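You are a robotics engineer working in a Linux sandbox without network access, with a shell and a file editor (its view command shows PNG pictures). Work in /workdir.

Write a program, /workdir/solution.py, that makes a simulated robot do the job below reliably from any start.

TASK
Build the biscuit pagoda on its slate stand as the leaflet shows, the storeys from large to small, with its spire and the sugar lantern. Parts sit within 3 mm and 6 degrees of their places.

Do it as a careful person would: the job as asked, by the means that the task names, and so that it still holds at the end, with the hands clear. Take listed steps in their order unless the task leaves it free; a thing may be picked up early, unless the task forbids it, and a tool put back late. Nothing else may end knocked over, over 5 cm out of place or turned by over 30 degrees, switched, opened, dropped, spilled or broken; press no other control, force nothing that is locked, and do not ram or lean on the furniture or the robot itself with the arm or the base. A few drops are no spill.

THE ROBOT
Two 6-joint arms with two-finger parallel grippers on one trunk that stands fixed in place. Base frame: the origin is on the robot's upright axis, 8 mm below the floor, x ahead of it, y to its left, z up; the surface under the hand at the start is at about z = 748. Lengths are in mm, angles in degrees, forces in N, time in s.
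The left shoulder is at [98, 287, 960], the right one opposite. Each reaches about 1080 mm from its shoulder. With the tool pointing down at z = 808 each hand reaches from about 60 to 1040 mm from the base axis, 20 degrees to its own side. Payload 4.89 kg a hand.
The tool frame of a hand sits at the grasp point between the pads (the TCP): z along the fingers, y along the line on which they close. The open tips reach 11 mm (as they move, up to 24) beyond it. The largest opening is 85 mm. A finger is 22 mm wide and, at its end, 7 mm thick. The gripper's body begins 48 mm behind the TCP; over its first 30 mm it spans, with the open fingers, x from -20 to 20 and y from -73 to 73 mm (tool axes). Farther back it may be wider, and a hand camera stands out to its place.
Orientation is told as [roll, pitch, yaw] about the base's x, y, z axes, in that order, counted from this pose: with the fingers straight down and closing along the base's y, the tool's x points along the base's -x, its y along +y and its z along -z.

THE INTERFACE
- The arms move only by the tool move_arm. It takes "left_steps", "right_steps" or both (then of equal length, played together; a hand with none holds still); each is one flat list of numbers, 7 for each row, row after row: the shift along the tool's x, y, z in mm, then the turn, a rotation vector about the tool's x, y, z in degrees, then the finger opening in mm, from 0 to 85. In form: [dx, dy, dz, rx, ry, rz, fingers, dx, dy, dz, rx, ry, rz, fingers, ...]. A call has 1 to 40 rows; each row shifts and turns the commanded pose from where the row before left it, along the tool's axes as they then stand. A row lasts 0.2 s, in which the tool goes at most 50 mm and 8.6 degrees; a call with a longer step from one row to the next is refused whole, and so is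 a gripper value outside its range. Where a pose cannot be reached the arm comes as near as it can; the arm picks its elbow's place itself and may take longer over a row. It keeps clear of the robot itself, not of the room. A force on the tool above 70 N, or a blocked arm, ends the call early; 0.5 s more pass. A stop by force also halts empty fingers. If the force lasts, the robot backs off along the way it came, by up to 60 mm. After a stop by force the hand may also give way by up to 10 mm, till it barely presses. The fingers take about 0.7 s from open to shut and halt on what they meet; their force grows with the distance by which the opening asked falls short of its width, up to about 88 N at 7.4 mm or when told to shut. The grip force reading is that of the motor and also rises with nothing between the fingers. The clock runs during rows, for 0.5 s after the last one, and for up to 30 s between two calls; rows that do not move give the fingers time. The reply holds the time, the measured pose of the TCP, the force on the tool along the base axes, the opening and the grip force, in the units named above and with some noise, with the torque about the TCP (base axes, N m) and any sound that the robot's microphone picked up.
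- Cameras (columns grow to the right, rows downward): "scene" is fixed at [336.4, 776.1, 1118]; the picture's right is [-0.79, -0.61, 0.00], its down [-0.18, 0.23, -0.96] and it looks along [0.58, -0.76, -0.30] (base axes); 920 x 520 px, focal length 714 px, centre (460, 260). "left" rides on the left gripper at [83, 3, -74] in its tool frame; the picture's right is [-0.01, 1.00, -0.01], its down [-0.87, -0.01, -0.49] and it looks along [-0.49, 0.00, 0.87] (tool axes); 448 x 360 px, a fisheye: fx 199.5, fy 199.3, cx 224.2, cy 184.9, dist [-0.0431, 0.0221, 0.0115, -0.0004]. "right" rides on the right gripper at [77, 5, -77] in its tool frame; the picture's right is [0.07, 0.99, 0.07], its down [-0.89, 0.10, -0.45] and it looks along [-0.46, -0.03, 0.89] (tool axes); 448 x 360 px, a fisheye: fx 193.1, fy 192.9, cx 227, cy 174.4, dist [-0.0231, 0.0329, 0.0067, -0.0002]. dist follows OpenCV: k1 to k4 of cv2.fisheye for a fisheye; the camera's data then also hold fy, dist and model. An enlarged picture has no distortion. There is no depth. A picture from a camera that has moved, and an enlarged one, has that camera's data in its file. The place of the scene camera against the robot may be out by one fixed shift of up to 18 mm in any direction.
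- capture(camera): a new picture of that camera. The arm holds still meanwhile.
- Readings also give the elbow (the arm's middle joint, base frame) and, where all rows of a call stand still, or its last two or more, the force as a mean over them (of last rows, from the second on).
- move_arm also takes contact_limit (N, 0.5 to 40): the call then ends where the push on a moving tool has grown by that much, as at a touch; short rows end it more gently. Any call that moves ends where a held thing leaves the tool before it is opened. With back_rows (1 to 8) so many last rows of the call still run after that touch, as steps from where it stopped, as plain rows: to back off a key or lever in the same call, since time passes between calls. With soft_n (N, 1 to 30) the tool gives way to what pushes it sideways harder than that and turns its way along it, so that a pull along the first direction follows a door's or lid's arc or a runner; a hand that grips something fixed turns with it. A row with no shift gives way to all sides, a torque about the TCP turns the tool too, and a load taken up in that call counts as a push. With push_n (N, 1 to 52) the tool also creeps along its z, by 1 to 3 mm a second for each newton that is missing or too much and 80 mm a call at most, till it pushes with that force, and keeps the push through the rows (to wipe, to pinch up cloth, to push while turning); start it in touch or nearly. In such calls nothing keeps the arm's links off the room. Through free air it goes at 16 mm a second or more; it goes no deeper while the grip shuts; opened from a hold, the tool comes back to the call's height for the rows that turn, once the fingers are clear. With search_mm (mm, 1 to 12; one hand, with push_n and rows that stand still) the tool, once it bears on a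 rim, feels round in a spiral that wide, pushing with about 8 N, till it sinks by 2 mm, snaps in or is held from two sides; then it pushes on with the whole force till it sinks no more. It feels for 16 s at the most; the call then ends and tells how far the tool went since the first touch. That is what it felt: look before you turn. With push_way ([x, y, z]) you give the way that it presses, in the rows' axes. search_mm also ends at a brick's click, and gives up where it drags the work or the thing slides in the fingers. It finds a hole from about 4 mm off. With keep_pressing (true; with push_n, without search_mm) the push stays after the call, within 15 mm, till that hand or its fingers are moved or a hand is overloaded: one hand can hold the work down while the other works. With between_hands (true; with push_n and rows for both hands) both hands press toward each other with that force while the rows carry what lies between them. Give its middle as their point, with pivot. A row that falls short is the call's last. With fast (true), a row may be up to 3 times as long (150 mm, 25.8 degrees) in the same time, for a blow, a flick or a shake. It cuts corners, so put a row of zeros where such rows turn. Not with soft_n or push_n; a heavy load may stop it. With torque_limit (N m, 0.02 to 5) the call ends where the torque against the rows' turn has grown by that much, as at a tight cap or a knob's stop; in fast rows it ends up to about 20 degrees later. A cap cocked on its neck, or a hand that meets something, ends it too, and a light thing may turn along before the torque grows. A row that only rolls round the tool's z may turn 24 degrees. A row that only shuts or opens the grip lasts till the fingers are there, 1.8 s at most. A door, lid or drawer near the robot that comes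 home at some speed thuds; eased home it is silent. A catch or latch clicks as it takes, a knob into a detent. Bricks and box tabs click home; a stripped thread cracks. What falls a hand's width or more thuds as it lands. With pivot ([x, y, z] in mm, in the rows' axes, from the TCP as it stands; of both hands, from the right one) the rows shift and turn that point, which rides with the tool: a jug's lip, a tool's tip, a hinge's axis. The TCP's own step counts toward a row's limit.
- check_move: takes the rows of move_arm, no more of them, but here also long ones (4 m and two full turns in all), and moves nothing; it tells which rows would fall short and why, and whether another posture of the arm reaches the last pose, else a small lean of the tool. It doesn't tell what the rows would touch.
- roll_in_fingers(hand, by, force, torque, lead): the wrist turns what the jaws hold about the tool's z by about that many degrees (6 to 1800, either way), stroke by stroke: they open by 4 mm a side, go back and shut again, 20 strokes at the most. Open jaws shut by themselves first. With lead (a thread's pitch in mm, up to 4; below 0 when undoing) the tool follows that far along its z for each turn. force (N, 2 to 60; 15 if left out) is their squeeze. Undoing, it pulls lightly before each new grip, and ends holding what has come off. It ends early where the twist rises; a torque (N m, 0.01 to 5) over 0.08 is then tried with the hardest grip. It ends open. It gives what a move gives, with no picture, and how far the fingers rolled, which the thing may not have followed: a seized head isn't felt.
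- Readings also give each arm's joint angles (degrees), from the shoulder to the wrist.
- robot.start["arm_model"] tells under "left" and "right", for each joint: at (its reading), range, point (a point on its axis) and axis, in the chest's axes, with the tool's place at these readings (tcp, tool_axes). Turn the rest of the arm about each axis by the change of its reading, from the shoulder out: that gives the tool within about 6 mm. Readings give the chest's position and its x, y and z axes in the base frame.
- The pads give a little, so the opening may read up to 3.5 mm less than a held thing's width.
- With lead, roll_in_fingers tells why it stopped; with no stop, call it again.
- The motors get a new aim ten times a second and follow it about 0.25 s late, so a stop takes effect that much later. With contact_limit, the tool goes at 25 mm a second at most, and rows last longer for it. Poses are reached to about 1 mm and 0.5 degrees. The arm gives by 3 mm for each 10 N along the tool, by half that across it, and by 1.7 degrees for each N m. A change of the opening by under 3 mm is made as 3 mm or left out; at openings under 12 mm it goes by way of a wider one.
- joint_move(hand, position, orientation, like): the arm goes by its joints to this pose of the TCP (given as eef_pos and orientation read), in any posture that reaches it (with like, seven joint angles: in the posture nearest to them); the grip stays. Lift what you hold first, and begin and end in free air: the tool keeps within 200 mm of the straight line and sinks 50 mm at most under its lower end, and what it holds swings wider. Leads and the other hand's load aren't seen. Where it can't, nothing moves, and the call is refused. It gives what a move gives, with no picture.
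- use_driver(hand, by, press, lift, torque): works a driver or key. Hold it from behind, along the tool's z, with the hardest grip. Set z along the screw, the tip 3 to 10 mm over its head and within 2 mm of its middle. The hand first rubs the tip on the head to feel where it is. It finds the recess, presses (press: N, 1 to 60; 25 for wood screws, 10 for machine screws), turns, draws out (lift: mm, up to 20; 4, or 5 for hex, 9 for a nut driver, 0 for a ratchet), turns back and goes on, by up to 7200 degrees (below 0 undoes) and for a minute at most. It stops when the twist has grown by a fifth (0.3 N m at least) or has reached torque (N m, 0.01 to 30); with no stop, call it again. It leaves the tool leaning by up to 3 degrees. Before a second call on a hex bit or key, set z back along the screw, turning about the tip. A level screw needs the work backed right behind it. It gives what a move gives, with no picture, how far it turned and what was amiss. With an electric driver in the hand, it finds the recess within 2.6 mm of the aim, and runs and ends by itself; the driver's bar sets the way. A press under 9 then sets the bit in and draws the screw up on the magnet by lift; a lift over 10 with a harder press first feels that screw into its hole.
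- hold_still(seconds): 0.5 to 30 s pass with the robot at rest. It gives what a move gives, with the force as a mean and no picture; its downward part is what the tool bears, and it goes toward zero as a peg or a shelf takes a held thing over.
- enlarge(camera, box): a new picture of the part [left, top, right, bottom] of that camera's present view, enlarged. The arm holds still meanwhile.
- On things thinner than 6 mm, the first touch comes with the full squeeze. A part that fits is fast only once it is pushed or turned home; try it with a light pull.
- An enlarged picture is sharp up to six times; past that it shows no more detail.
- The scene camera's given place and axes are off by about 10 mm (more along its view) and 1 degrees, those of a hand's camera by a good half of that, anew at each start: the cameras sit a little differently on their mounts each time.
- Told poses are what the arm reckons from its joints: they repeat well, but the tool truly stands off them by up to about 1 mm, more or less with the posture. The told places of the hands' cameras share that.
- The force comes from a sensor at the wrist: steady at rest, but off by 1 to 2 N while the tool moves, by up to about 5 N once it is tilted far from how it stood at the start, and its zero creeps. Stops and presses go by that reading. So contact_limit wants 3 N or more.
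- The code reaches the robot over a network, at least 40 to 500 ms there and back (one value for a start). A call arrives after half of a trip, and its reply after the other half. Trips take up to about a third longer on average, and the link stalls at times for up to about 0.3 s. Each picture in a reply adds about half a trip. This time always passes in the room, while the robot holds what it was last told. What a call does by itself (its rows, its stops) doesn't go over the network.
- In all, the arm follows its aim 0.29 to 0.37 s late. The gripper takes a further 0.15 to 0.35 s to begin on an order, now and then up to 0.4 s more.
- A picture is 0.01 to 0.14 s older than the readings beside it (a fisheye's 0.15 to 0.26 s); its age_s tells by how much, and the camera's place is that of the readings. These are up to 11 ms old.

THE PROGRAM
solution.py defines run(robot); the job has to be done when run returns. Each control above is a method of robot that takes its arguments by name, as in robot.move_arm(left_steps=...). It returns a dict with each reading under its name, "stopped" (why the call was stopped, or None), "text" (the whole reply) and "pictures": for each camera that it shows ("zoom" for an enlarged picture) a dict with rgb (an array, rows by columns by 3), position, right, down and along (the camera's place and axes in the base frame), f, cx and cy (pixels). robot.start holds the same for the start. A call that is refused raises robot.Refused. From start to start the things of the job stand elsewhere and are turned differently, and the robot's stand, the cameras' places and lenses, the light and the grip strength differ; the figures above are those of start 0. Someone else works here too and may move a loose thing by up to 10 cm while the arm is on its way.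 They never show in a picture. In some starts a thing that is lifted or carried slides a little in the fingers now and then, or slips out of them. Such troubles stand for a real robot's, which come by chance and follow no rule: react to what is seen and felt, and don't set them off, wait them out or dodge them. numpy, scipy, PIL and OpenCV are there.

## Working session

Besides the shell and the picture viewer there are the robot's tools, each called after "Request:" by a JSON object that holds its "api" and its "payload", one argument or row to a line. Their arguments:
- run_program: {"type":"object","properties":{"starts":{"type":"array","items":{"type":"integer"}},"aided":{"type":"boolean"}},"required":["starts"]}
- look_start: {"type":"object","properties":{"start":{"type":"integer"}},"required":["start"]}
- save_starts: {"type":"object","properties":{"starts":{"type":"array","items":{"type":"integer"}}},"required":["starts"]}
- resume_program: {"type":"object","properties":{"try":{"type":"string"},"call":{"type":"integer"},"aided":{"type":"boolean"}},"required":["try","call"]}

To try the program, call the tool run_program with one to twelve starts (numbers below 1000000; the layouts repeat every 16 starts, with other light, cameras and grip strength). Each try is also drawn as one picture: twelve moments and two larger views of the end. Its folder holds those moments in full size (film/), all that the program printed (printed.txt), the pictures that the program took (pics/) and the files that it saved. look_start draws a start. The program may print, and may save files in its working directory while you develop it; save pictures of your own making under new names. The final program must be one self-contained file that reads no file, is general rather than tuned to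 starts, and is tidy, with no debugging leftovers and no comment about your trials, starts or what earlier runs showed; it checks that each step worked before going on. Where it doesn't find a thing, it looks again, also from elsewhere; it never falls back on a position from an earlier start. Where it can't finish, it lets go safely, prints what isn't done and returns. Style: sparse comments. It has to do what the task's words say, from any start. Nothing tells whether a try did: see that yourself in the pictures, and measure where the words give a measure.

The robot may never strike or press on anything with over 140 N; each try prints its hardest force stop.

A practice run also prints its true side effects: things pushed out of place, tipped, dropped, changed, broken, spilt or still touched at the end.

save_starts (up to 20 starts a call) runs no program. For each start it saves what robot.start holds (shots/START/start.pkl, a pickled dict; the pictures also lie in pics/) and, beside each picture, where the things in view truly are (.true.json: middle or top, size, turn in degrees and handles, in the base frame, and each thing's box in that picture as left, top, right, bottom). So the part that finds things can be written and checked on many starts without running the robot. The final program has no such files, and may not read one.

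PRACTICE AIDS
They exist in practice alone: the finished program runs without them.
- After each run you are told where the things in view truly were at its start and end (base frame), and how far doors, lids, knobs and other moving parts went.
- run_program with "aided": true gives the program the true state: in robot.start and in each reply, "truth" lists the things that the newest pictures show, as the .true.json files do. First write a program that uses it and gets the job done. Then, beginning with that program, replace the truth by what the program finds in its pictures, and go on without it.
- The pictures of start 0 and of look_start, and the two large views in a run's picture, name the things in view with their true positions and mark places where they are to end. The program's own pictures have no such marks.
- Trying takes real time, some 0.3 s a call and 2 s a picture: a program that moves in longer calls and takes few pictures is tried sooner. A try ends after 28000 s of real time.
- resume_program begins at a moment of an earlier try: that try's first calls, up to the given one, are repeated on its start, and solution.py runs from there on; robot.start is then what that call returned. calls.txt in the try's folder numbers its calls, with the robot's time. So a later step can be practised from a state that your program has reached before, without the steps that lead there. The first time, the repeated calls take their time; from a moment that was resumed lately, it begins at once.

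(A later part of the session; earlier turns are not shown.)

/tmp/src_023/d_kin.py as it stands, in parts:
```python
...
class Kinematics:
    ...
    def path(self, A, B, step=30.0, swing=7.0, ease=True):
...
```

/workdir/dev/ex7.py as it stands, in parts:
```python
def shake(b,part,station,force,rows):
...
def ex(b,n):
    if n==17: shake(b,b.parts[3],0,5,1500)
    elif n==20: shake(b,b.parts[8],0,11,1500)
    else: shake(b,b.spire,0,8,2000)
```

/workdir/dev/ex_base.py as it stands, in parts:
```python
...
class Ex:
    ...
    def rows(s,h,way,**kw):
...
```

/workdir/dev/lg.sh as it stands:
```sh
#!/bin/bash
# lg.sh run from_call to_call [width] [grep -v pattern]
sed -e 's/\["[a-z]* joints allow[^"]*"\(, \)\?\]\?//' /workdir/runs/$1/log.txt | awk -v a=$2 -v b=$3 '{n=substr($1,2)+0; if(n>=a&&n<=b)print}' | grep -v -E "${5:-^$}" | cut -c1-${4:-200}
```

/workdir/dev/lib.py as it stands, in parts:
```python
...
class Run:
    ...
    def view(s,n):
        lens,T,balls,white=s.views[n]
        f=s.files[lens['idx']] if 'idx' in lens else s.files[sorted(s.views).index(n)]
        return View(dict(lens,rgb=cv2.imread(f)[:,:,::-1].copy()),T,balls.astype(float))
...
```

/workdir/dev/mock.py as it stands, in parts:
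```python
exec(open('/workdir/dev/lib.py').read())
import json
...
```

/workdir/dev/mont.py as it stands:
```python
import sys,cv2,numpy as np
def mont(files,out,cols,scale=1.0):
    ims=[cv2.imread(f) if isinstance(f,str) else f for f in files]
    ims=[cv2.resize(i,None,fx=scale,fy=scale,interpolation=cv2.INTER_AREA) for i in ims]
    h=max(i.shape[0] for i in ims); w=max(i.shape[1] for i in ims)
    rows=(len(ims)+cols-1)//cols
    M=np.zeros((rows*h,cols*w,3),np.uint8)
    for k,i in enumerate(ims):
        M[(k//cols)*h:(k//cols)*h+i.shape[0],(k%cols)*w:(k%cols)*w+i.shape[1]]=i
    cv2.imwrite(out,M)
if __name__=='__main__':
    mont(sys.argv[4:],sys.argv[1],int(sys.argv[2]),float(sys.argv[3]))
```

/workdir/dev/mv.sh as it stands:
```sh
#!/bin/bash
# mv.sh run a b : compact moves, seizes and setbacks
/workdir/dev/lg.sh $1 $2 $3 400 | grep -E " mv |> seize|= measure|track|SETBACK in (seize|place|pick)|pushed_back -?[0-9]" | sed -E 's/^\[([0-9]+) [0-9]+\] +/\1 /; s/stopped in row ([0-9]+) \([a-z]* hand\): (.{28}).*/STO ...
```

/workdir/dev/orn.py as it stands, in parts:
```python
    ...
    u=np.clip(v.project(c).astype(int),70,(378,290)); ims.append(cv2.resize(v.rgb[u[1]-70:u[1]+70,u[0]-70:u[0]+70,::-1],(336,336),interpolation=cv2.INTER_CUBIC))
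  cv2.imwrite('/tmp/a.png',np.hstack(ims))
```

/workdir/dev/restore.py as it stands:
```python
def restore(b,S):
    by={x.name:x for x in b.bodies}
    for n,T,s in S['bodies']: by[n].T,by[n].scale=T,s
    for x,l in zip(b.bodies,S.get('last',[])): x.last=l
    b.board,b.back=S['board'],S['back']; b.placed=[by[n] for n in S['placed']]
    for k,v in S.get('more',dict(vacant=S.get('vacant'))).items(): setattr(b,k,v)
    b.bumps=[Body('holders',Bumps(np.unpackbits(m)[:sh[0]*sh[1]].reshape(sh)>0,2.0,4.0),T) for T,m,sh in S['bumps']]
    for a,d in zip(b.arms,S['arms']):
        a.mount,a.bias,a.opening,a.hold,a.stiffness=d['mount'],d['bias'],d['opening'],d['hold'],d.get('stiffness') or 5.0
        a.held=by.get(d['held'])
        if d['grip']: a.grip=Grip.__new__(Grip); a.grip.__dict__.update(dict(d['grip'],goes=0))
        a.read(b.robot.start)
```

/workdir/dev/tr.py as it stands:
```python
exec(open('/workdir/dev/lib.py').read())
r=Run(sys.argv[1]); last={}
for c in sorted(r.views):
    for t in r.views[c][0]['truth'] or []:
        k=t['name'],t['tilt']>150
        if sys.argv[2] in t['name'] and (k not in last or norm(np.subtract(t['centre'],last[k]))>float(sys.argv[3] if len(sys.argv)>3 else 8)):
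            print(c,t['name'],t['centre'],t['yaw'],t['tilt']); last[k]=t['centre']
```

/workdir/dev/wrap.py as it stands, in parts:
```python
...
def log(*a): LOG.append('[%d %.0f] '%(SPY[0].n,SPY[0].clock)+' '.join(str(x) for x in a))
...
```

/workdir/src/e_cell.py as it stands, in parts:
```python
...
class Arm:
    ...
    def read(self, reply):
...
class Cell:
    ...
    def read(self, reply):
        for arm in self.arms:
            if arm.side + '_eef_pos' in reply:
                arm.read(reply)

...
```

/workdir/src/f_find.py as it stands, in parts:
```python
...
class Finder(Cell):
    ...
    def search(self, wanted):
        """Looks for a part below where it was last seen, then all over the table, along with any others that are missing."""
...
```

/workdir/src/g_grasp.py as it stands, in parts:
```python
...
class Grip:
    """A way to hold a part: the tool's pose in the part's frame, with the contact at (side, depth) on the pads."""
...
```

```bash
cd /workdir && cat > dev/lgrips.py <<'E'
import re,sys,glob,os
name=sys.argv[1]
for d in sorted(glob.glob('runs/*')):
    if len(sys.argv)>2 and os.path.basename(d)[:3]<sys.argv[2]: continue
    f=d+'/log.txt'
    if not os.path.exists(f): continue
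    on=False; out=[]
    for l in open(f):
        m=re.search(r'> seize (\w+) (.*?) Grip.*w([\d.]+)',l)
        if m:
            on=name in m.group(2)
            if on: w=float(m.group(3)); out.append('| %s w%.1f:'%(m.group(1)[0],w)); last=None
        if on and ' mv ' in l:
            m=re.search(r' w ([\d.]+) ([\d.]+) ([\d.]+) (.*)',l)
            c=float(m.group(1))
            if c<w and c!=last: out.append('%.1f>%+.1f/%s%s'%(c-w,float(m.group(2))-w,m.group(3),'!' if 'left the' in m.group(4) else ''))
            last=c
        if on and ('< seize' in l or 'SETBACK in seize' in l): on=False; out.append('ok' if '< seize' in l else 'FAIL')
    if out: print(os.path.basename(d),' '.join(out)[:420])
E
python dev/lgrips.py lantern; echo; python dev/lgrips.py spire 023
```

```text
015_start10 | r w29.3: -3.9>-0.1/16.4 -2.7>-0.1/19.5 -0.6>-0.1/0.5 -3.1>-0.1/19.7 -1.1>-0.1/0.2 -3.6>-0.1/20.0 FAIL | r w29.3: -3.9>-0.1/17.1 -2.5>-0.1/20.7 -0.2>-0.1/0.6 -2.7>-0.1/20.3 -0.4>-0.1/1.1 -2.8>-0.1/20.2 FAIL | r w29.3: -3.9>-0.1/16.4 -2.7>-0.1/20.0 -0.5>-0.1/1.0 -2.9>-0.1/19.9 -0.8>-0.1/1.2 -3.1>-0.1/19.8 FAIL | r w29.3: -3.9>-0.1/17.0 -2.5>-0.1/20.4 -0.3>-0.1/0.4 -2.8>-0.1/20.4 -0.6>-0.1/0.9 -3.0>-0.1/19.7 FAIL | r 
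023_start10 | r w29.3: -2.8>-0.1/19.7 ok
023_start12 | r w28.2: -4.5>-0.4/18.7 ok
023_start13 | r w27.7: -3.0>-0.1/18.0 ok
023_start7 | l w28.5: -1.2>-0.6/1.5 -1.6>-0.6/4.8 -1.8>-0.6/7.8 ok
024_start17 | l w29.6: -2.5>-0.4/16.8 ok
024_start20 | l w29.2: -1.7>+0.0/4.3 -1.8>+5.2/1.5! FAIL | l w29.2: -1.7>+0.0/15.5! -1.9>+0.0/8.5! FAIL | l w29.2: -1.7>-0.4/4.7 -1.8>-0.4/5.6 -1.8>-0.4/5.1 -1.9>-0.4/6.0 ok
024_start22 | r w29.0: -1.3>-0.2/5.6 -1.4>-0.2/7.3 ok
024_start3 | r w28.6: -2.4>-0.5/16.3 ok
024_start32 | r w28.4: -2.6>-0.3/17.5 ok
024_start34 | r w27.9: -1.9>+0.0/15.1 ok
024_start39 | l w28.4: -1.7>-0.5/3.7 -1.9>+7.9/0.7! FAIL | l w28.4: FAIL | l w28.4: -1.7>+0.4/2.8! ok | l w28.4: -1.7>-0.5/4.0 -1.8>-0.1/4.0! ok | r w28.4: -2.0>-0.5/8.1 ok
024_start46 | r w28.4: -13.8>-14.0/0.0 -1.2>-0.3/1.6 -1.5>-0.3/6.6 ok
024_start72 | r w29.4: -5.1>-0.7/21.3 ok | r w29.4: -14.5>-14.6/0.1 -5.1>-0.2/21.3 ok

023_start10 | r w19.5: -2.7>-0.3/7.3 -2.8>-0.3/6.5 -3.1>-0.3/6.9 -3.2>-0.3/6.2 -3.5>-0.3/9.5 ok | l w19.5: -2.6>-0.3/5.5 -2.9>-0.6/6.4 -3.2>-0.6/6.7 -3.3>-0.6/6.9 ok
023_start12 | l w18.8: -4.5>-0.3/9.3 ok | l w18.8: -4.5>-0.3/7.6 -4.6>-0.3/9.8 ok
023_start13 | r w18.5: -3.1>-0.5/6.6 -3.3>-0.5/5.5 -3.8>-0.5/7.4 ok
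024_start17 | r w19.8: -2.5>-0.2/7.3 ok | r w19.8: -2.5>-1.0/5.2 -2.6>-0.2/8.6 ok
024_start20 | r w19.5: -1.8>-0.7/4.4! -2.0>-0.7/4.8 -2.1>-0.7/6.0 ok | r w19.5: -1.8>-1.1/1.3 -2.2>-1.1/4.6 -2.4>-1.1/5.6 ok
024_start22 | l w19.3: -1.2>-0.1/6.1 ok
024_start3 | l w19.1: -2.5>-0.7/7.5 ok
024_start32 | l w18.9: -2.8>-0.5/5.7 -2.9>-0.5/6.6 ok
024_start34 | r w18.6: -1.9>-0.6/5.9 -1.9>-0.6/5.1 -2.0>-0.6/5.7 ok
024_start39 | r w18.9: -2.0>-0.8/5.3 -2.0>-0.8/6.2 ok
024_start46 | l w18.9: -1.3>-0.6/2.6 -1.5>-0.6/6.7 ok
024_start72 | l w19.6: -3.9>-0.7/7.8 ok
025_start17 | r w19.8: -2.5>-0.6/5.0 -2.6>-0.6/7.2 ok
025_start20 | r w19.5: -1.8>-0.3/8.0 ok | r w19.5: -1.8>-0.3/4.5 -1.9>-0.7/5.5 -2.0>-0.7/5.4 ok
025_start22 | r w19.3: -1.3>-0.1/6.8 ok
026_start22 | r w19.3: -1.3>-0.1/6.5 ok
026_start3 | r w19.1: -2.5>-0.7/6.8 ok | r w19.1: -2.5>-0.4/7.7 ok | r w19.1: -2.5>-0.4/6.2 ok | r w19.1: -2.5>-0.7/5.2 -2.6>-0.7/6.6 ok | r w19.1: -2.5>-0.4/8.3 ok
```

```bash
cd /workdir && python dev/tr.py 024_start17 spire 3; grep -n "SETBACK in \(place\|pick\|fetch\|advance\)" runs/024_start17/log.txt | cut -c1-150 | head
```

```text
10 gilded chocolate spire [1022.0, -221.0, 776.0] 101.0 0
879 gilded chocolate spire [1022.0, -221.0, 796.0] 101.0 1
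885 gilded chocolate spire [954.0, -94.0, 757.0] -119.0 96
911 gilded chocolate spire [953.0, -93.0, 773.0] -31.0 97
916 gilded chocolate spire [791.0, 84.0, 1026.0] 14.0 2
922 gilded chocolate spire [765.0, 75.0, 989.0] 48.0 75
928 gilded chocolate spire [754.0, 74.0, 970.0] 176.0 136
934 gilded chocolate spire [496.0, 6.0, 5.0] -91.0 96
1164:[880 1605] !! SETBACK in place stopped in row 9 (right hand): the held thing left the tool; the commanded pose is now the measured one
1232:[929 1703] !! SETBACK in place the spire is not in the fingers
```

```bash
cd /workdir && cat src/c_vision.py | sed -n '150,338p'
```

```text
        """Distance to the nearest edge of each direction."""
        gx, gy = self.layer('slope')
        best = (gx * gx + gy * gy).argmax(2)[..., None]
        gx, gy = (np.take_along_axis(g, best, 2)[..., 0] for g in (gx, gy))
        floor = 40 * self.layer('floor')
        edge = cv2.Canny((gx * 40).astype(np.int16), (gy * 40).astype(np.int16), floor, 2 * floor, L2gradient=True) > 0
        way = np.arctan2(gy, gx) / np.pi * self.BINS
        return np.stack([cv2.distanceTransform((~(edge & (np.abs(wrap(way - k, self.BINS)) < 1))).astype(np.uint8),
                                               cv2.DIST_L2, 3) for k in range(self.BINS)])


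class Trace:
    """The edges of one body that one view should show, and the picture's edges near them."""

    def __init__(self, view, body, others):
        self.view, self.body = view, body
        local, along, kind = body.shape.features(body.local(view.eye))
        seen = view.sees(body.world(local), [body] + [b for b in others if b.name != body.name])
        self.local, self.kind = local[seen], kind[seen]
        self.points = body.world(self.local)
        self.uv = view.project(self.points)
        self.tangent = unit(view.project(self.points + 0.1 * along[seen] @ body.T[:3, :3].T) - self.uv)
        self.normal = self.tangent[:, ::-1] * (1, -1)
        self.zoom = view.pixels_per_mm(body.middle)

    def __len__(self):
        return len(self.uv)

    def match(self, reach):
        view = self.view
        span = min(max(2.0, reach * self.zoom), 30.0)
        line = int(np.clip(round(2.6 * self.zoom), 3, 24))
        count = int(2 * span) + line + 1
        s = np.arange(-count, count + 1) / 2
        uv = (self.uv[:, None, None] + s[None, :, None, None] * self.normal[:, None, None]
              + np.array([-1.3, 0, 1.3])[None, None, :, None] * self.tangent[:, None, None])
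        gx, gy = (sample(g, uv).mean(2) for g in view.layer('slope'))
        across, along = (np.linalg.norm(gx * d[:, None, :1] + gy * d[:, None, 1:], axis=2)
                         for d in (self.normal, self.tangent))
        strength = across / view.layer('floor')
        usable = across > 2 * along
        icing = self.kind == ICING
        if icing.any():
            red = ndimage.gaussian_filter1d(sample(view.layer('chroma')[0], uv[icing]).mean(2), line / 4, axis=1)
            strength[icing] = (red - (np.roll(red, line, 1) + np.roll(red, -line, 1)) / 2) / 0.05
            usable[icing] = red - np.maximum(np.roll(red, line, 1), np.roll(red, -line, 1)) > 0.02
        a, b, c = strength[:, :-2], strength[:, 1:-1], strength[:, 2:]
        peak = (b >= a) & (b > c) & (b > 1) & usable[:, 1:-1] & (np.abs(s[1:-1]) <= span)
        place = s[1:-1] + 0.25 * (a - c) / np.minimum(a - 2 * b + c, -1e-6)
        order = np.argsort(-b * peak, axis=1)[:, :3]
        self.strength = np.take_along_axis(b * peak, order, 1)
        self.offsets = np.where(self.strength > 0, np.take_along_axis(place, order, 1), 999.0) / self.zoom
        self.slope = np.stack([((view.project(self.points + 0.1 * e) - self.uv) * self.normal).sum(1)
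                               for e in (X, Y, Z)], 1) * 10 / self.zoom
        return self

    def hits(self):
        return np.abs(self.offsets).min(1) < max(0.4, 0.8 / self.zoom)

    def closeness(self, turns, shifts, blur):
        """How near the edges come to the picture's, for many turns about the body's middle and shifts of it."""
        pick = np.random.default_rng(0).permutation(len(self))[:130]
        way = np.rint(np.arctan2(self.normal[pick, 1], self.normal[pick, 0]) / np.pi * View.BINS).astype(int) % View.BINS
        field, middle = self.view.layer('chamfer'), self.body.middle
        uv = self.view.project((self.points[pick] - middle) @ np.swapaxes(turns, -1, -2) + (middle + shifts)[:, None])
        u, v = (np.clip(uv[..., i] + 0.5, 0, field.shape[2 - i] - 1).astype(int) for i in (0, 1))
        miss = np.maximum((field[way, v, u] - 0.5) / self.zoom - 0.55 * (self.kind[pick] == ICING), 0)
        return (1 / (1 + (miss / blur) ** 2)).sum(1) / (len(pick) + 15)


def traces(views, body, others):
    return [t for t in (Trace(view, body, others) for view in views) if len(t)]


def coloured_pixels(view, body, others, count):
    shape = body.shape
    pick = np.random.default_rng(0).permutation(np.flatnonzero(shape.coloured(shape.skin)))[:count]
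    points, normals = body.world(shape.skin[pick]), shape.normals[pick] @ body.T[:3, :3].T
    points = points[(unit(view.eye - points) * normals).sum(1) > 0.35]
    return view.project(points[view.sees(points, [body] + [b for b in others if b.name != body.name])])


def nudged(body, step):
    idle = body.T[:3, 2] * isinstance(body.shape, Ornament)
    return pose(body.middle + step[:3], rot(step[3:] - idle * (idle @ step[3:]))) @ shifted(body.T, -body.middle)


def refine(views, loose, others=(), reaches=(2.0, 1.2, 0.7), jitter=0.3):
    """Fits bodies to the pictures' edges. loose gives each body's doubt as (mm, degrees)."""
    bodies = list(loose)
    prior = [b.at(b.T) for b in bodies]
    scene = bodies + [b for b in others if b.name not in {x.name for x in bodies}]
    size = 6 * len(bodies) + 3 * len(views)
    stiff = 1 / np.concatenate([np.repeat(loose[b], 3) for b in bodies] + [np.full(3 * len(views), jitter)]) ** 2
    for view in views:
        view.shift = np.zeros(3)
    for reach in reaches:
        slopes, offsets, strengths, noise = [], [], [], []
        for (k, view), (i, body) in itertools.product(enumerate(views), enumerate(bodies)):
            trace = Trace(view, body, scene)
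            if len(trace):
                g = trace.match(reach).slope
                J = np.zeros((len(g), size))
                J[:, 6 * i:6 * i + 6] = np.c_[g, np.radians(np.cross(trace.points - body.middle, g))]
                J[:, 6 * len(bodies) + 3 * k:][:, :3] = -g
                slopes.append(J)
                offsets.append(trace.offsets)
                strengths.append(trace.strength)
                noise.append(np.full(len(g), np.hypot(0.12, 0.3 / trace.zoom)))
        if not slopes:
            return
        J, offsets, strengths, noise = (np.concatenate(x) for x in (slopes, offsets, strengths, noise))
        moved = np.concatenate([np.r_[b.middle - p.middle, rotvec(b.T @ inv(p.T))] for b, p in zip(bodies, prior)]
                               + [v.shift for v in views])
        trust = np.sqrt(strengths / np.maximum(strengths[:, :1], 3))
        step, rows = np.zeros(size), np.arange(len(J))
        for width in np.geomspace(reach / 2, reach / 8, 7):
            miss = offsets - (J @ step)[:, None]
            weight = trust / (1 + (miss / np.maximum(width, 1.5 * noise)[:, None]) ** 2) ** 2
            pick = weight.argmax(1)
            w = weight[rows, pick] / (2.5 * noise) ** 2
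            step = np.linalg.solve(J.T @ (J * w[:, None]) + np.diag(stiff), J.T @ (w * offsets[rows, pick]) - stiff * moved)
        for i, body in enumerate(bodies):
            body.T = nudged(body, step[6 * i:6 * i + 6])
        for view, d in zip(views, step[6 * len(bodies):].reshape(-1, 3)):
            view.shift = view.shift + d


def agreement(views, body, others=()):
    """Share of the body's edges that the pictures bear out, lowered where its colour is missing."""
    hits = np.concatenate([[]] + [t.match(1.0).hits() for t in traces(views, body, others)])
    if len(hits) < 12:
        return 0.0
    if not body.shape.colour:
        return float(hits.mean())
    tint = [sample(view.layer(body.shape.colour), coloured_pixels(view, body, others, 250)) for view in views]
    return float(hits.mean() / body.shape.clarity * ramp(np.concatenate([[0.7]] + tint).mean(), 0.05, 0.6))


def snap(views, body, doubt, others=(), frame=np.eye(3), tries=700):
    """Random search for the nearby pose whose edges fit best. doubt: six spreads along and about the frame's axes."""
    rng = np.random.default_rng(0)
    seen = traces(views, body, others)
    if not seen:
        return
    doubt = np.array(doubt, float)
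    steps = np.vstack([np.zeros(6), rng.normal(size=(2 * tries, 6)) * doubt])
    spread = max(doubt[:3].max(), np.radians(doubt[3:].max()) * body.radius * 0.6, 1.0)
    for blur in np.geomspace(0.6 * spread, 0.4, 6):
        turns = Rotation.from_rotvec(steps[:, 3:] @ frame.T, degrees=True).as_matrix()
        best = steps[np.argsort(-sum(t.closeness(turns, steps[:, :3] @ frame.T, blur) for t in seen))[:20]]
        steps = np.vstack([best, best[rng.integers(20, size=tries)] + rng.normal(size=(tries, 6)) * doubt * 0.6 * blur / spread])
    body.T = nudged(body, np.r_[frame @ best[0, :3], frame @ best[0, 3:]])


def sweep(views, body, turns, places, others):
    """The body in each of these orientations at the place that suits it best; the best fit comes first."""
    shape, centre = body.shape, places.mean(0)
    anchor = shape.skin[shape.coloured(shape.skin)].mean(0) if shape.colour else shape.middle
    moves = [view.project(places) - view.project(centre) for view in views]
    found = []
    for R in turns:
        trial = body.at(pose(centre - R @ anchor * body.scale, R))
        tint, keep = np.ones(len(places)), np.arange(len(places))
        if shape.colour:
            tint = np.hstack([sample(view.layer(shape.colour), coloured_pixels(view, trial, others, 70) + move[:, None])
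                              for view, move in zip(views, moves)])
            tint = tint.sum(1) / (tint.shape[1] + 1)
            keep = np.argsort(-tint)[:400]
        score = tint[keep] * sum(t.closeness(np.eye(3), places[keep] - centre, 1.5) for t in traces(views, trial, others))
        found.append((score.max(), body.at(shifted(trial.T, places[keep[score.argmax()]] - centre))))
    return [trial for _, trial in sorted(found, key=lambda f: -f[0])]


def track(views, body, doubt, others=(), frame=np.eye(3)):
    """Fits one body from its present pose and from a wider search, and keeps the better fit."""
    results = []
    for search in (False, True):
        trial = body.at(body.T)
        if search:
            snap(views, trial, doubt, others, frame)
        refine(views, {trial: (max(doubt[:3]), max(doubt[3:]))}, others)
        results.append((agreement(views, trial, others) - 0.01 * search, trial.T))
        for view in views:
            view.shift = np.zeros(3)
    quality, body.T = max(results, key=lambda r: r[0])
    return quality
```

```bash
cd /workdir && dev/mv.sh 024_start17 908 936 190; dev/mv.sh 024_start17 874 882 190; ls runs/024_start17/film; grep -n "R1[0-9][0-9] track spire" runs/024_start17/log.txt | cut -c1-90
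```

```text
908 mv r 3 [953.6,-104.1,774.9] [-7.6,5.7,108.6] F [0.4,-0.8,0.1] w 17.2 19.6 8.6 
909 mv r 7 15 [954.5,-103.3,791.8] [-7.9,6.0,108.6] F [1.0,-0.5,-1.0] w 17.2 19.6 9.0 
911 R132 track slate stand [911] q 0.84 [792.7 82.15 771.62] [0.2 0.05 13.52] moved 0.79 0.16
912 mv r 38 [773.6,80.3,1013.1] [-150.6,-89.8,162.4] F [1.7,-4.2,-2.3] w 17.2 19.6 9.1 
914 mv l 11 [773.0,186.8,1090.8] [-0.1,-50.7,-84.5] F [-0.3,0.4,1.3] w 39.6 40.0 0.1 
917 R133 track spire [916,917] q 0.69 [790.76 82.02 987.59] [-1.76 -0.28 11.3 ] moved 2.04 1.69
917 = measure spire True [916,917] q 0.68 0.86 rel [-0.83 0.46 26.63] [-1.61 -0.26 0.01] hold [26.39 -0.95 17.64] [101.93 -89.59 -103.36]
918 mv r 4 4 [774.4,79.4,1003.7] [87.5,-88.2,-75.7] F [1.7,-4.6,0.2] w 17.2 16.0 0.5 STOP4 the held thing left the tool
920 mv l 4 [800.6,188.8,1086.6] [0.0,-51.1,-99.8] F [-0.4,0.0,1.0] w 39.6 40.0 0.0 
923 mv l 16 [727.1,176.6,1078.2] [-48.8,-31.2,13.3] F [-1.3,-0.7,0.9] w 39.6 40.0 0.1 
926 mv l 15 [714.4,-24.3,1141.5] [-0.1,-38.9,50.2] F [-1.1,0.2,2.1] w 39.6 40.0 0.0 
929 !! SETBACK in place the spire is not in the fingers
931 mv r 26 [580.8,-253.4,1068.1] [0.1,-48.2,54.8] F [3.4,-0.5,-0.1] w 17.2 16.0 0.1 ['heard: thud,thud,thud,thud']
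932 mv l 15 [732.0,100.0,1114.7] [0.1,-33.2,-24.9] F [-1.4,-1.0,0.5] w 39.6 40.0 0.0 
935 mv l 15 [758.8,29.0,1113.1] [0.0,-33.2,50.1] F [-1.0,0.3,1.6] w 39.6 40.0 0.1 
874 mv r 5 5 [1004.2,-223.4,801.2] [-0.5,-29.0,7.6] F [1.7,-1.4,0.2] w 29.8 30.0 0.1 
875 mv r 14 5 [1018.0,-222.3,776.9] [0.0,-29.3,7.3] F [1.2,-1.0,0.6] w 29.8 30.0 0.0 
876 mv r 3 [1017.8,-222.2,776.6] [-0.2,-29.7,7.5] F [1.3,-1.6,0.4] w 17.3 19.6 7.3 
877 mv r 7 15 [1017.7,-221.9,796.5] [-0.2,-29.7,7.5] F [1.5,-1.5,-0.9] w 17.3 19.6 7.2 
879 R129 track slate stand [879] q 0.90 [792.84 82.05 771.52] [0.2 0.06 13.52] moved 0.95 0.16
880 mv r 23 [933.5,-95.3,925.5] [0.5,-29.2,10.1] F [1.6,-1.5,-0.4] w 17.3 16.8 0.0 STOP9 the held thing left the tool
880 !! SETBACK in place STOP9 the held thing left the tool
00_0s.png
01_75s.png
02_168s.png
03_358s.png
04_695s.png
05_965s.png
06_1188s.png
07_1635s.png
08_2248s.png
09_2772s.png
10_3245s.png
11_3661s.png
1144:[869 1586] R127 track spire [869] q 1.05 [1022.3  -221.82  735.3 ] [  1.33   0.13 103
1149:[873 1591] R128 track spire [869, 873] q 0.97 [1021.28 -222.15  737.1 ] [  0.67   0.0
1192:[895 1642] R130 track spire [895] q 1.03 [ 963.03 -132.53  762.89] [176.28  83.12 -75
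1197:[899 1650] R131 track spire [895, 899] q 0.80 [ 966.   -130.38  759.06] [174.99  83.9
1222:[917 1685] R133 track spire [916, 917] q 0.69 [790.76  82.02 987.59] [-1.76 -0.28 11.
```

```bash
cd /workdir && cat > dev/vs.py <<'E'
exec(open('/workdir/dev/lib.py').read())
r=Run(sys.argv[1]); rows=[]
for c in map(int,sys.argv[2:]):
    im=cv2.resize(r.view(c).rgb[:,:,::-1].copy(),(448,448)); cv2.putText(im,str(c),(5,20),0,0.7,(0,0,255),2); rows.append(im)
while len(rows)%3: rows.append(np.zeros((448,448,3),np.uint8))
cv2.imwrite('/tmp/a.png',np.vstack([np.hstack(rows[i:i+3]) for i in range(0,len(rows),3)]))
E
python dev/vs.py 024_start17 916 917 922 925 928 929
```

```text
(no output)
```

View /tmp/a.png

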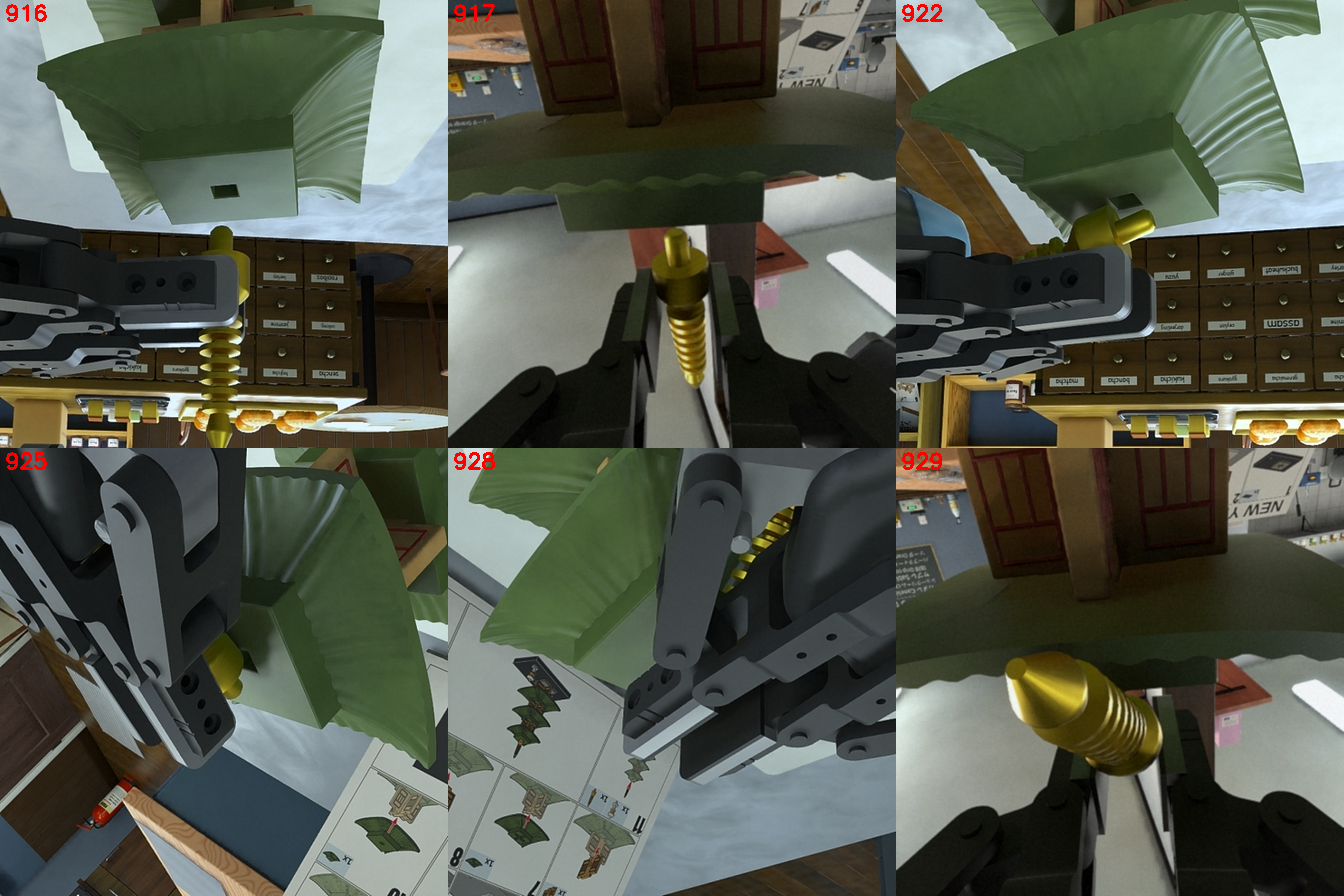

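```bash
cd /workdir && cat dev/ex7.py; cat dev/mkex.py; for r in 025_start17 025_start20 026_start3 026_start20 026_start17; do echo $r; tail -12 runs/$r/printed.txt | cut -c1-170; done
```

```text
def shake(b,part,station,force,rows):
    arm=b.arms[0 if isinstance(part.shape,Wall) else 1]; done=0; part.shape.pinch=force; print(part.name,station,force,end=': ')
    for k in range(6):
        try:
            if part.T is None: b.search(part)
            opts=[]
            for g in sorted(ornament_grips(part,[part.shape.stations[station]]) if isinstance(part.shape,Ornament) else grips(part),key=lambda g:g.cost)[:80]:
                if g.fits(part):
                    c,T=b.best_start(arm,part,g); opts.append((c+g.cost,g,T))
            c,g,T=min(opts,key=lambda o:o[0])
            if np.isinf(c): print('no grip'); return
            b.pick(part,arm,g,T); P=arm.T.copy(); print('[F%.0f w%.1f t%.0f]'%(arm.pinch,arm.width-g.width,angle(g.T[:3,2],-Z)),end=' ')
            A=pose((790,-330,b.board+125),P[:3,:3]); B=pose((790,-90,b.board+140),P[:3,:3]); n=0
            if arm.side=='left': A[1,3],B[1,3]=280,40
            b.travel(arm,A)
            while done<rows:
                way=arm.kin.path(arm.T,B,30)+arm.kin.path(B,A,30)
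                st=b.play(arm,way); n+=len(way); done+=len(way)
                if st: raise Setback('drop at %d'%n)
            seen=part.at(part.T); b.wait(); track([b.zoom(arm,part.middle,part.radius)],seen,(3,1,3,2,8,2),b.known(),arm.T[:3,:3])
            print('held %d slid %.1f/%.1f F%.0f'%(n,*gap(seen.T,part.T),arm.pinch))
            b.put_down(arm,T); return
        except Setback as e:
            print(str(e)[:30],end='; '); b.wait(1)
            with contextlib.suppress(Setback):
                if arm.held: b.check_hold(arm); b.let_go(arm)
    print()
def ex(b,n):
    if n==17: shake(b,b.parts[3],0,5,1500)
    elif n==20: shake(b,b.parts[8],0,11,1500)
    else: shake(b,b.spire,0,8,2000)
# mkex.py EXFILE RUN... -> solution.py that starts from each run's surveyed state and calls ex(b, start number)
import sys,pickle,glob,base64,zlib
S={}
for run in sys.argv[2:]:
    D=pickle.load(open('/workdir/runs/%s/states.pkl'%run,'rb')); c=sorted(D['states'])[1]
    S[tuple(D['start']['left_eef_pos'])+tuple(D['start']['pictures']['left']['position'])]=(int(run.split('start')[1]),D['states'][c])
blob=base64.b64encode(zlib.compress(pickle.dumps(S))).decode()
src=''.join(open(f).read() for f in sorted(glob.glob('/workdir/src/*.py'))+['/workdir/dev/wrap.py','/workdir/dev/run_full.py','/workdir/dev/restore.py',sys.argv[1]])
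src+='''
import base64,zlib
_S=_pk.loads(zlib.decompress(base64.b64decode(%r)))
def _run(robot):
    key=np.r_[robot.start['left_eef_pos'],robot.start['pictures']['left']['position']]
    n,S=_S[min(_S,key=lambda k:norm(key-k))]
    b=Builder(robot); restore(b,S)
    for a in b.arms: a.opening=85.0
    ex(b,n)
'''%blob
open('/workdir/solution.py','w').write(src)
025_start17
spire 0 8: [F7 w-0.6 t30] drop at 431; no grip
calls 99 clock 250.8 cpu 13
025_start20
spire 0 8: [F8 w-0.3 t0] drop at 496; [F5 w-0.7 t105] held 117 slid 1.6/1.4 F5
calls 131 clock 346.2 cpu 15
026_start3
spire 0 8: [F6 w-0.7 t0] drop at 72; [F6 w-0.4 t90] drop at 691; [F6 w-0.4 t90] drop at 24; [F7 w-0.7 t90] drop at 885; [F9 w-0.4 t90] drop at 262; no grip
calls 372 clock 978.6 cpu 38
026_start20
small roof 0 11: [F16 w-0.1 t0] drop at 288; [F16 w-0.1 t0] drop at 261; [F17 w-0.1 t0] drop at 763; [F16 w-0.1 t0] held 192 slid 4.8/1.4 F17
stopped in row 7 (right hand):; [F16 w-0.1 t0] stopped in row 6 (right hand):; [F17 w-0.1 t0] held 0 slid 0.8/0.5 F17
calls 320 clock 861.7 cpu 44
026_start17
middle wall, slot up 0 5: [F5 w-0.1 t0] held 1507 slid 0.3/0.5 F5
calls 83 clock 391.6 cpu 2
```

```bash
cd /workdir && python - <<'E'
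s=open('dev/ex7.py').read()
s=s[:s.index('def ex(b,n)')]+'''def ex(b,n):
    if n==20: shake(b,b.parts[8],0,26,1500)
    else: shake(b,b.spire,0,18,1800)
'''
open('dev/ex8.py','w').write(s)
E
python dev/mkex.py dev/ex8.py 024_start3 024_start17 024_start20
```

```text
(no output)
```

Request:
{"api": "run_program", "payload": {
  "starts": [3,17,20],
  "aided": true
}}

```text
start 3: the program ran to its end; ended at 765 s after 274 calls; force stops 0; side effects: none; picture: runs/027_start3/film.png
truly, at the start (base frame, mm): slate pagoda stand middle [812.0, 184.0, 760.0], turned -80.0 degrees; large wall biscuit middle [870.0, 567.0, 782.0], turned -61.0 degrees; large chocolate roof middle [925.0, -3.0, 761.0], turned -96.0 degrees; large wall biscuit middle [773.0, 370.0, 782.0], turned -61.0 degrees; middle wall biscuit middle [852.0, 414.0, 782.0], turned -61.0 degrees; small wall biscuit middle [931.0, 459.0, 782.0], turned -61.0 degrees; middle chocolate roof middle [924.0, -145.0, 761.0], turned 179.0 degrees; small wall biscuit middle [791.0, 523.0, 782.0], turned -61.0 degrees; small chocolate roof middle [774.0, 3.0, 761.0], turned 102.0 degrees; middle wall biscuit middle [712.0, 478.0, 782.0], turned -61.0 degrees; gilded chocolate spire middle [824.0, -201.0, 786.0], turned -76.0 degrees; sugar lantern middle [748.0, -198.0, 784.0], turned -40.0 degrees; ornament holder middle [772.0, -143.0, 757.0], turned 38.0 degrees; biscuit holder middle [822.0, 469.0, 755.0], turned 119.0 degrees; white prep board middle [835.0, 193.0, 743.0], turned -88.0 degrees
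truly, at the end (base frame, mm): slate pagoda stand middle [812.0, 184.0, 760.0], turned -80.0 degrees; large wall biscuit middle [870.0, 567.0, 782.0], turned -61.0 degrees; large chocolate roof middle [925.0, -3.0, 761.0], turned -96.0 degrees; large wall biscuit middle [773.0, 370.0, 782.0], turned -61.0 degrees; middle wall biscuit middle [852.0, 414.0, 782.0], turned -61.0 degrees; small wall biscuit middle [931.0, 459.0, 782.0], turned -61.0 degrees; middle chocolate roof middle [924.0, -145.0, 761.0], turned 179.0 degrees; small wall biscuit middle [791.0, 523.0, 782.0], turned -61.0 degrees; small chocolate roof middle [774.0, 3.0, 761.0], turned 102.0 degrees; middle wall biscuit middle [712.0, 478.0, 782.0], turned -61.0 degrees; gilded chocolate spire middle [854.0, -120.0, 756.0], turned -154.0 degrees; sugar lantern middle [748.0, -198.0, 784.0], turned -40.0 degrees; ornament holder middle [772.0, -143.0, 757.0], turned 38.0 degrees; white prep board middle [835.0, 193.0, 743.0], turned -88.0 degrees; biscuit holder middle [822.0, 469.0, 755.0], turned 119.0 degrees; matcha mini canele middle [754.0, -51.0, 495.0], turned -88.0 degrees
spire 0 18: [F27 w-0.7 t0] drop at 238; the spire is not in the finger; [F21 w-0.7 t90] drop at 406; [F22 w-0.7 t90] drop at 1016; no grip
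calls 274 clock 764.9 cpu 31

start 17: the program ran to its end; ended at 292 s after 141 calls; force stops 0; side effects: pagoda lantern on the floor; picture: runs/027_start17/film.png
truly, at the start (base frame, mm): slate pagoda stand middle [817.0, 89.0, 760.0], turned 14.0 degrees; large wall biscuit middle [968.0, 378.0, 783.0], turned -118.0 degrees; large chocolate roof middle [917.0, -101.0, 761.0], turned 89.0 degrees; large wall biscuit middle [743.0, 353.0, 783.0], turned -118.0 degrees; middle wall biscuit middle [826.0, 309.0, 783.0], turned -118.0 degrees; small wall biscuit middle [908.0, 265.0, 783.0], turned -118.0 degrees; middle chocolate roof middle [908.0, -236.0, 761.0], turned -91.0 degrees; small wall biscuit middle [886.0, 422.0, 783.0], turned -118.0 degrees; small chocolate roof middle [766.0, -76.0, 761.0], turned 164.0 degrees; middle wall biscuit middle [804.0, 466.0, 783.0], turned -118.0 degrees; gilded chocolate spire middle [1022.0, -221.0, 776.0], turned 101.0 degrees; sugar lantern middle [816.0, -272.0, 781.0], turned 112.0 degrees; ornament holder middle [764.0, -238.0, 757.0], turned -91.0 degrees; white prep board middle [849.0, 92.0, 743.0], turned -91.0 degrees; biscuit holder middle [856.0, 366.0, 755.0], turned 62.0 degrees
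truly, at the end (base frame, mm): slate pagoda stand middle [817.0, 89.0, 760.0], turned 14.0 degrees; large wall biscuit middle [968.0, 378.0, 783.0], turned -118.0 degrees; large chocolate roof middle [917.0, -101.0, 761.0], turned 89.0 degrees; large wall biscuit middle [743.0, 353.0, 783.0], turned -118.0 degrees; middle wall biscuit middle [826.0, 309.0, 783.0], turned -118.0 degrees; small wall biscuit middle [908.0, 265.0, 783.0], turned -118.0 degrees; middle chocolate roof middle [908.0, -236.0, 761.0], turned -90.0 degrees; small wall biscuit middle [886.0, 422.0, 783.0], turned -118.0 degrees; small chocolate roof middle [766.0, -76.0, 761.0], turned 164.0 degrees; middle wall biscuit middle [804.0, 466.0, 783.0], turned -118.0 degrees; gilded chocolate spire middle [930.0, -349.0, 745.0], turned -76.0 degrees; ornament holder middle [764.0, -238.0, 757.0], turned -91.0 degrees; biscuit holder middle [856.0, 366.0, 755.0], turned 62.0 degrees
spire 0 18: [F18 w-0.6 t30] drop at 144; the fingers did not get hold o; the fingers did not get hold o; the fingers did not get hold o; the fingers did not get hold o; the fingers did not get hold o; 
calls 141 clock 291.7 cpu 16

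start 20: the program ran to its end; ended at 633 s after 232 calls; force stops 0; side effects: pagoda roof was dropped, not set down; picture: runs/027_start20/film.png
truly, at the start (base frame, mm): slate pagoda stand middle [871.0, 90.0, 758.0], turned 99.0 degrees; large wall biscuit middle [942.0, 385.0, 780.0], turned -100.0 degrees; large chocolate roof middle [932.0, -120.0, 759.0], turned 14.0 degrees; large wall biscuit middle [737.0, 293.0, 780.0], turned -100.0 degrees; middle wall biscuit middle [829.0, 277.0, 780.0], turned -100.0 degrees; small wall biscuit middle [920.0, 260.0, 780.0], turned -100.0 degrees; middle chocolate roof middle [905.0, -288.0, 759.0], turned 71.0 degrees; small wall biscuit middle [851.0, 401.0, 780.0], turned -100.0 degrees; small chocolate roof middle [762.0, -113.0, 759.0], turned -18.0 degrees; middle wall biscuit middle [760.0, 417.0, 780.0], turned -100.0 degrees; gilded chocolate spire middle [811.0, -396.0, 773.0], turned -64.0 degrees; sugar lantern middle [695.0, -304.0, 779.0], turned -131.0 degrees; ornament holder middle [774.0, -274.0, 754.0], turned -90.0 degrees; biscuit holder middle [840.0, 339.0, 753.0], turned 80.0 degrees
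truly, at the end (base frame, mm): slate pagoda stand middle [871.0, 90.0, 758.0], turned 99.0 degrees; large wall biscuit middle [942.0, 385.0, 780.0], turned -100.0 degrees; large chocolate roof middle [932.0, -120.0, 759.0], turned 14.0 degrees; large wall biscuit middle [737.0, 293.0, 780.0], turned -100.0 degrees; middle wall biscuit middle [829.0, 277.0, 780.0], turned -100.0 degrees; small wall biscuit middle [920.0, 260.0, 780.0], turned -100.0 degrees; middle chocolate roof middle [905.0, -288.0, 759.0], turned 71.0 degrees; small wall biscuit middle [851.0, 401.0, 780.0], turned -100.0 degrees; small chocolate roof middle [796.0, -180.0, 766.0], turned -25.0 degrees; middle wall biscuit middle [760.0, 417.0, 780.0], turned -100.0 degrees; gilded chocolate spire middle [811.0, -396.0, 773.0], turned -64.0 degrees; sugar lantern middle [695.0, -304.0, 779.0], turned -131.0 degrees; ornament holder middle [774.0, -274.0, 754.0], turned -90.0 degrees; white prep board middle [849.0, 65.0, 740.0], turned -90.0 degrees; matcha mini canele middle [770.0, -160.0, 492.0], turned -90.0 degrees; yuzu petit macaron middle [770.0, -223.0, 486.0], turned -90.0 degrees
small roof 0 26: [F34 w-0.5 t0] drop at 95; [F39 w-0.5 t0] drop at 96; [F34 w-0.5 t0] drop at 236; [F35 w-0.5 t0] drop at 72; [F34 w-0.5 t0] drop at 288; [F35 w-0.5 t0] drop at 240; 
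calls 232 clock 633.3 cpu 26
```

```bash
cd /workdir && python dev/tr.py 027_start17 lantern 3; python dev/tr.py 027_start17 spire 3; dev/mv.sh 027_start17 18 85 170 | tail -52
```

```text
4 sugar lantern [816.0, -272.0, 781.0] 112.0 0
24 sugar lantern [1092.0, -579.0, 11.0] 84.0 87
4 gilded chocolate spire [1022.0, -221.0, 776.0] 101.0 0
24 gilded chocolate spire [930.0, -349.0, 745.0] -76.0 96
18 mv r 24 [790.0,-330.2,872.5] [0.3,-29.8,-8.2] F [0.2,-0.4,-0.2] w 14.6 19.2 17.0 
19 mv r 24 [790.9,-330.6,873.1] [0.0,-29.2,-8.1] F [-0.7,-0.3,-0.5] w 14.6 19.2 18.2 
20 mv r 24 [789.5,-281.2,876.2] [-0.4,-29.7,-7.2] F [0.0,-0.7,-0.2] w 14.6 14.4 0.0 STOP21 the held thing left the tool
22 mv r 18 [741.1,-299.6,938.4] [0.1,-33.2,10.7] F [0.2,-0.9,0.1] w 14.6 14.4 0.1 ['heard: thud,thud']
25 mv r 15 [798.4,-340.1,938.5] [0.0,-33.2,85.3] F [1.4,0.4,1.2] w 14.6 14.4 0.0 
28 mv r 10 [580.8,-253.0,1069.8] [-0.4,-47.8,55.5] F [2.4,-0.8,0.5] w 14.6 14.4 0.1 
29 mv r 3 [581.0,-253.0,1069.8] [-0.3,-47.8,55.5] F [2.4,-0.8,0.4] w 85.0 85.2 0.0 
30 mv r 14 [870.1,-66.5,969.7] [0.2,-6.8,-0.2] F [-0.1,-0.3,0.1] w 85.0 85.2 0.0 
33 mv r 9 [700.6,-235.0,970.4] [0.2,-7.3,-0.1] F [0.2,0.5,0.6] w 85.0 85.2 0.0 
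36 mv r 9 [870.2,-395.9,968.5] [-0.1,-6.5,0.0] F [-0.2,0.4,0.5] w 85.0 85.2 0.1 
39 mv r 13 [743.1,-510.2,933.6] [-0.4,-33.1,60.1] F [1.7,0.0,1.5] w 85.0 85.2 0.0 
42 mv r 9 [593.1,-422.3,925.4] [0.1,-37.0,20.1] F [1.4,-1.2,0.1] w 85.0 85.2 0.0 
45 mv r 8 [563.6,-245.1,925.1] [-0.1,-36.7,-0.3] F [0.3,-1.8,-0.5] w 85.0 85.2 0.1 
48 mv r 8 [608.3,-58.2,924.8] [-0.2,-37.3,-19.4] F [-0.6,-2.0,-0.6] w 85.0 85.2 0.2 
51 mv r 15 [580.9,-253.5,1068.5] [0.0,-48.0,54.6] F [2.7,-0.7,0.2] w 85.0 85.2 0.0 
52 mv l 16 [866.9,111.0,971.9] [-0.2,-7.0,0.0] F [0.0,0.0,1.0] w 85.0 85.2 0.1 
55 mv l 9 [695.9,279.9,973.2] [-0.1,-7.0,0.0] F [-0.8,-1.0,1.9] w 85.0 85.2 0.1 
58 mv l 9 [866.1,442.1,972.6] [0.1,-7.2,0.3] F [-0.8,-0.5,1.0] w 85.0 85.2 0.1 
61 mv l 13 [728.6,567.0,936.0] [-0.3,-32.8,-59.8] F [-0.1,-1.4,0.6] w 85.0 85.2 0.1 
64 mv l 9 [583.0,470.1,925.9] [-0.2,-37.4,-20.2] F [-0.7,-1.5,-0.1] w 85.0 85.2 0.1 
67 mv l 8 [559.7,291.1,925.0] [0.4,-37.1,0.1] F [-1.9,-1.2,1.3] w 85.0 85.2 0.0 
70 mv l 8 [609.5,102.5,925.9] [0.1,-36.8,19.8] F [-1.7,-0.9,1.2] w 85.0 85.2 0.1 
73 mv l 17 [566.3,388.9,1068.7] [0.1,-47.8,-55.1] F [-0.4,-1.7,0.3] w 85.0 85.2 0.1 
74 mv r 18 [893.1,-368.1,873.3] [0.3,-32.8,20.0] F [0.8,-1.2,0.5] w 85.0 85.2 0.1 
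77 mv r 24 [908.4,-301.1,873.8] [0.3,-32.9,-55.5] F [-1.3,-1.9,-0.4] w 85.0 85.2 0.1 
80 mv r 36 [939.1,-388.2,877.2] [0.0,-24.6,94.5] F [1.7,0.4,1.3] w 85.0 85.2 0.1 
82 > seize right spire Grip([16.89 0. 20.74] [0. -90. 0.] w19.8 c0.69) [0. 0. 0.] [0. 0. -179.99]
83 mv r 17 [879.8,-359.4,874.1] [0.4,-30.2,4.6] F [0.8,-1.0,0.0] w 85.0 85.2 0.0 
85 R2 track spire [85] q 1.04 [966.18 -336.26 749.47] [179.96 83.38 20. ] moved 0.21 0.33
```

```bash
cd /workdir && dev/mv.sh 027_start17 86 141 190 | grep -v "w 85.0" | grep "seize\|STOP\|track" | head -30
```

```text
89 R3 track spire [85,89] q 1.00 [965.48 -336.39 750.19] [-179.93 83.64 20.01] moved 1.02 0.28
91 mv r 15 5 [944.5,-344.0,772.6] [0.3,-6.3,19.9] F [0.0,-1.1,1.5] w 29.8 30.4 0.2 STOP14 the force on the tool change
92 !! SETBACK in seize the fingers did not get hold of the spire
93 > seize right spire Grip([16.89 0. 20.74] [0. -90. 0.] w19.8 c0.69) [0. 0. 0.] [-0. 0. -179.99]
97 R4 track spire [97] q 1.06 [965.55 -336.33 750.09] [-179.97 83.48 20.01] moved 0.14 0.17
101 R5 track spire [97,101] q 1.01 [965.45 -336.37 750.39] [-179.93 83.58 20.01] moved 0.32 0.11
103 mv r 15 5 [944.4,-344.8,772.7] [0.2,-6.4,19.9] F [0.2,-0.4,1.6] w 29.8 29.2 0.1 STOP13 the force on the tool change
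104 !! SETBACK in seize the fingers did not get hold of the spire
105 > seize right spire Grip([16.89 0. 20.74] [0. -90. 0.] w19.8 c0.69) [0. 0. 0.] [-0. 0. -179.99]
109 R6 track spire [109] q 1.05 [965.65 -336.33 749.77] [-179.95 83.59 20.01] moved 0.65 0.02
113 R7 track spire [109,113] q 1.00 [965.45 -336.33 750.15] [-179.93 83.65 20.01] moved 0.43 0.07
115 mv r 15 5 [943.5,-344.3,772.6] [-0.3,-6.1,19.9] F [0.1,-0.1,1.5] w 29.8 30.0 0.3 STOP12 the force on the tool change
116 !! SETBACK in seize the fingers did not get hold of the spire
117 > seize right spire Grip([16.89 0. 20.74] [0. -90. 0.] w19.8 c0.69) [0. 0. 0.] [0. 0. -179.99]
121 R8 track spire [121] q 1.06 [965.65 -336.15 749.94] [-180. 83.47 20.01] moved 0.35 0.20
125 R9 track spire [121,125] q 1.01 [965.48 -336.33 750.16] [-179.94 83.62 20.01] moved 0.32 0.16
127 mv r 15 5 [944.3,-344.1,772.6] [0.1,-6.4,20.2] F [0.0,-0.1,1.0] w 29.8 30.4 0.2 STOP14 the force on the tool change
128 !! SETBACK in seize the fingers did not get hold of the spire
129 > seize right spire Grip([16.89 0. 20.74] [0. -90. 0.] w19.8 c0.69) [0. 0. 0.] [-0. 0. -179.99]
133 R10 track spire [133] q 1.03 [965.52 -336.55 750.33] [-179.99 83.48 20. ] moved 0.29 0.15
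137 R11 track spire [133,137] q 1.00 [965.24 -336.65 750.5 ] [-179.93 83.77 20.01] moved 0.34 0.30
139 mv r 15 5 [943.4,-344.3,772.6] [0.2,-6.0,19.9] F [-0.1,0.0,1.7] w 29.8 30.4 0.4 STOP14 the force on the tool change
140 !! SETBACK in seize the fingers did not get hold of the spire
```

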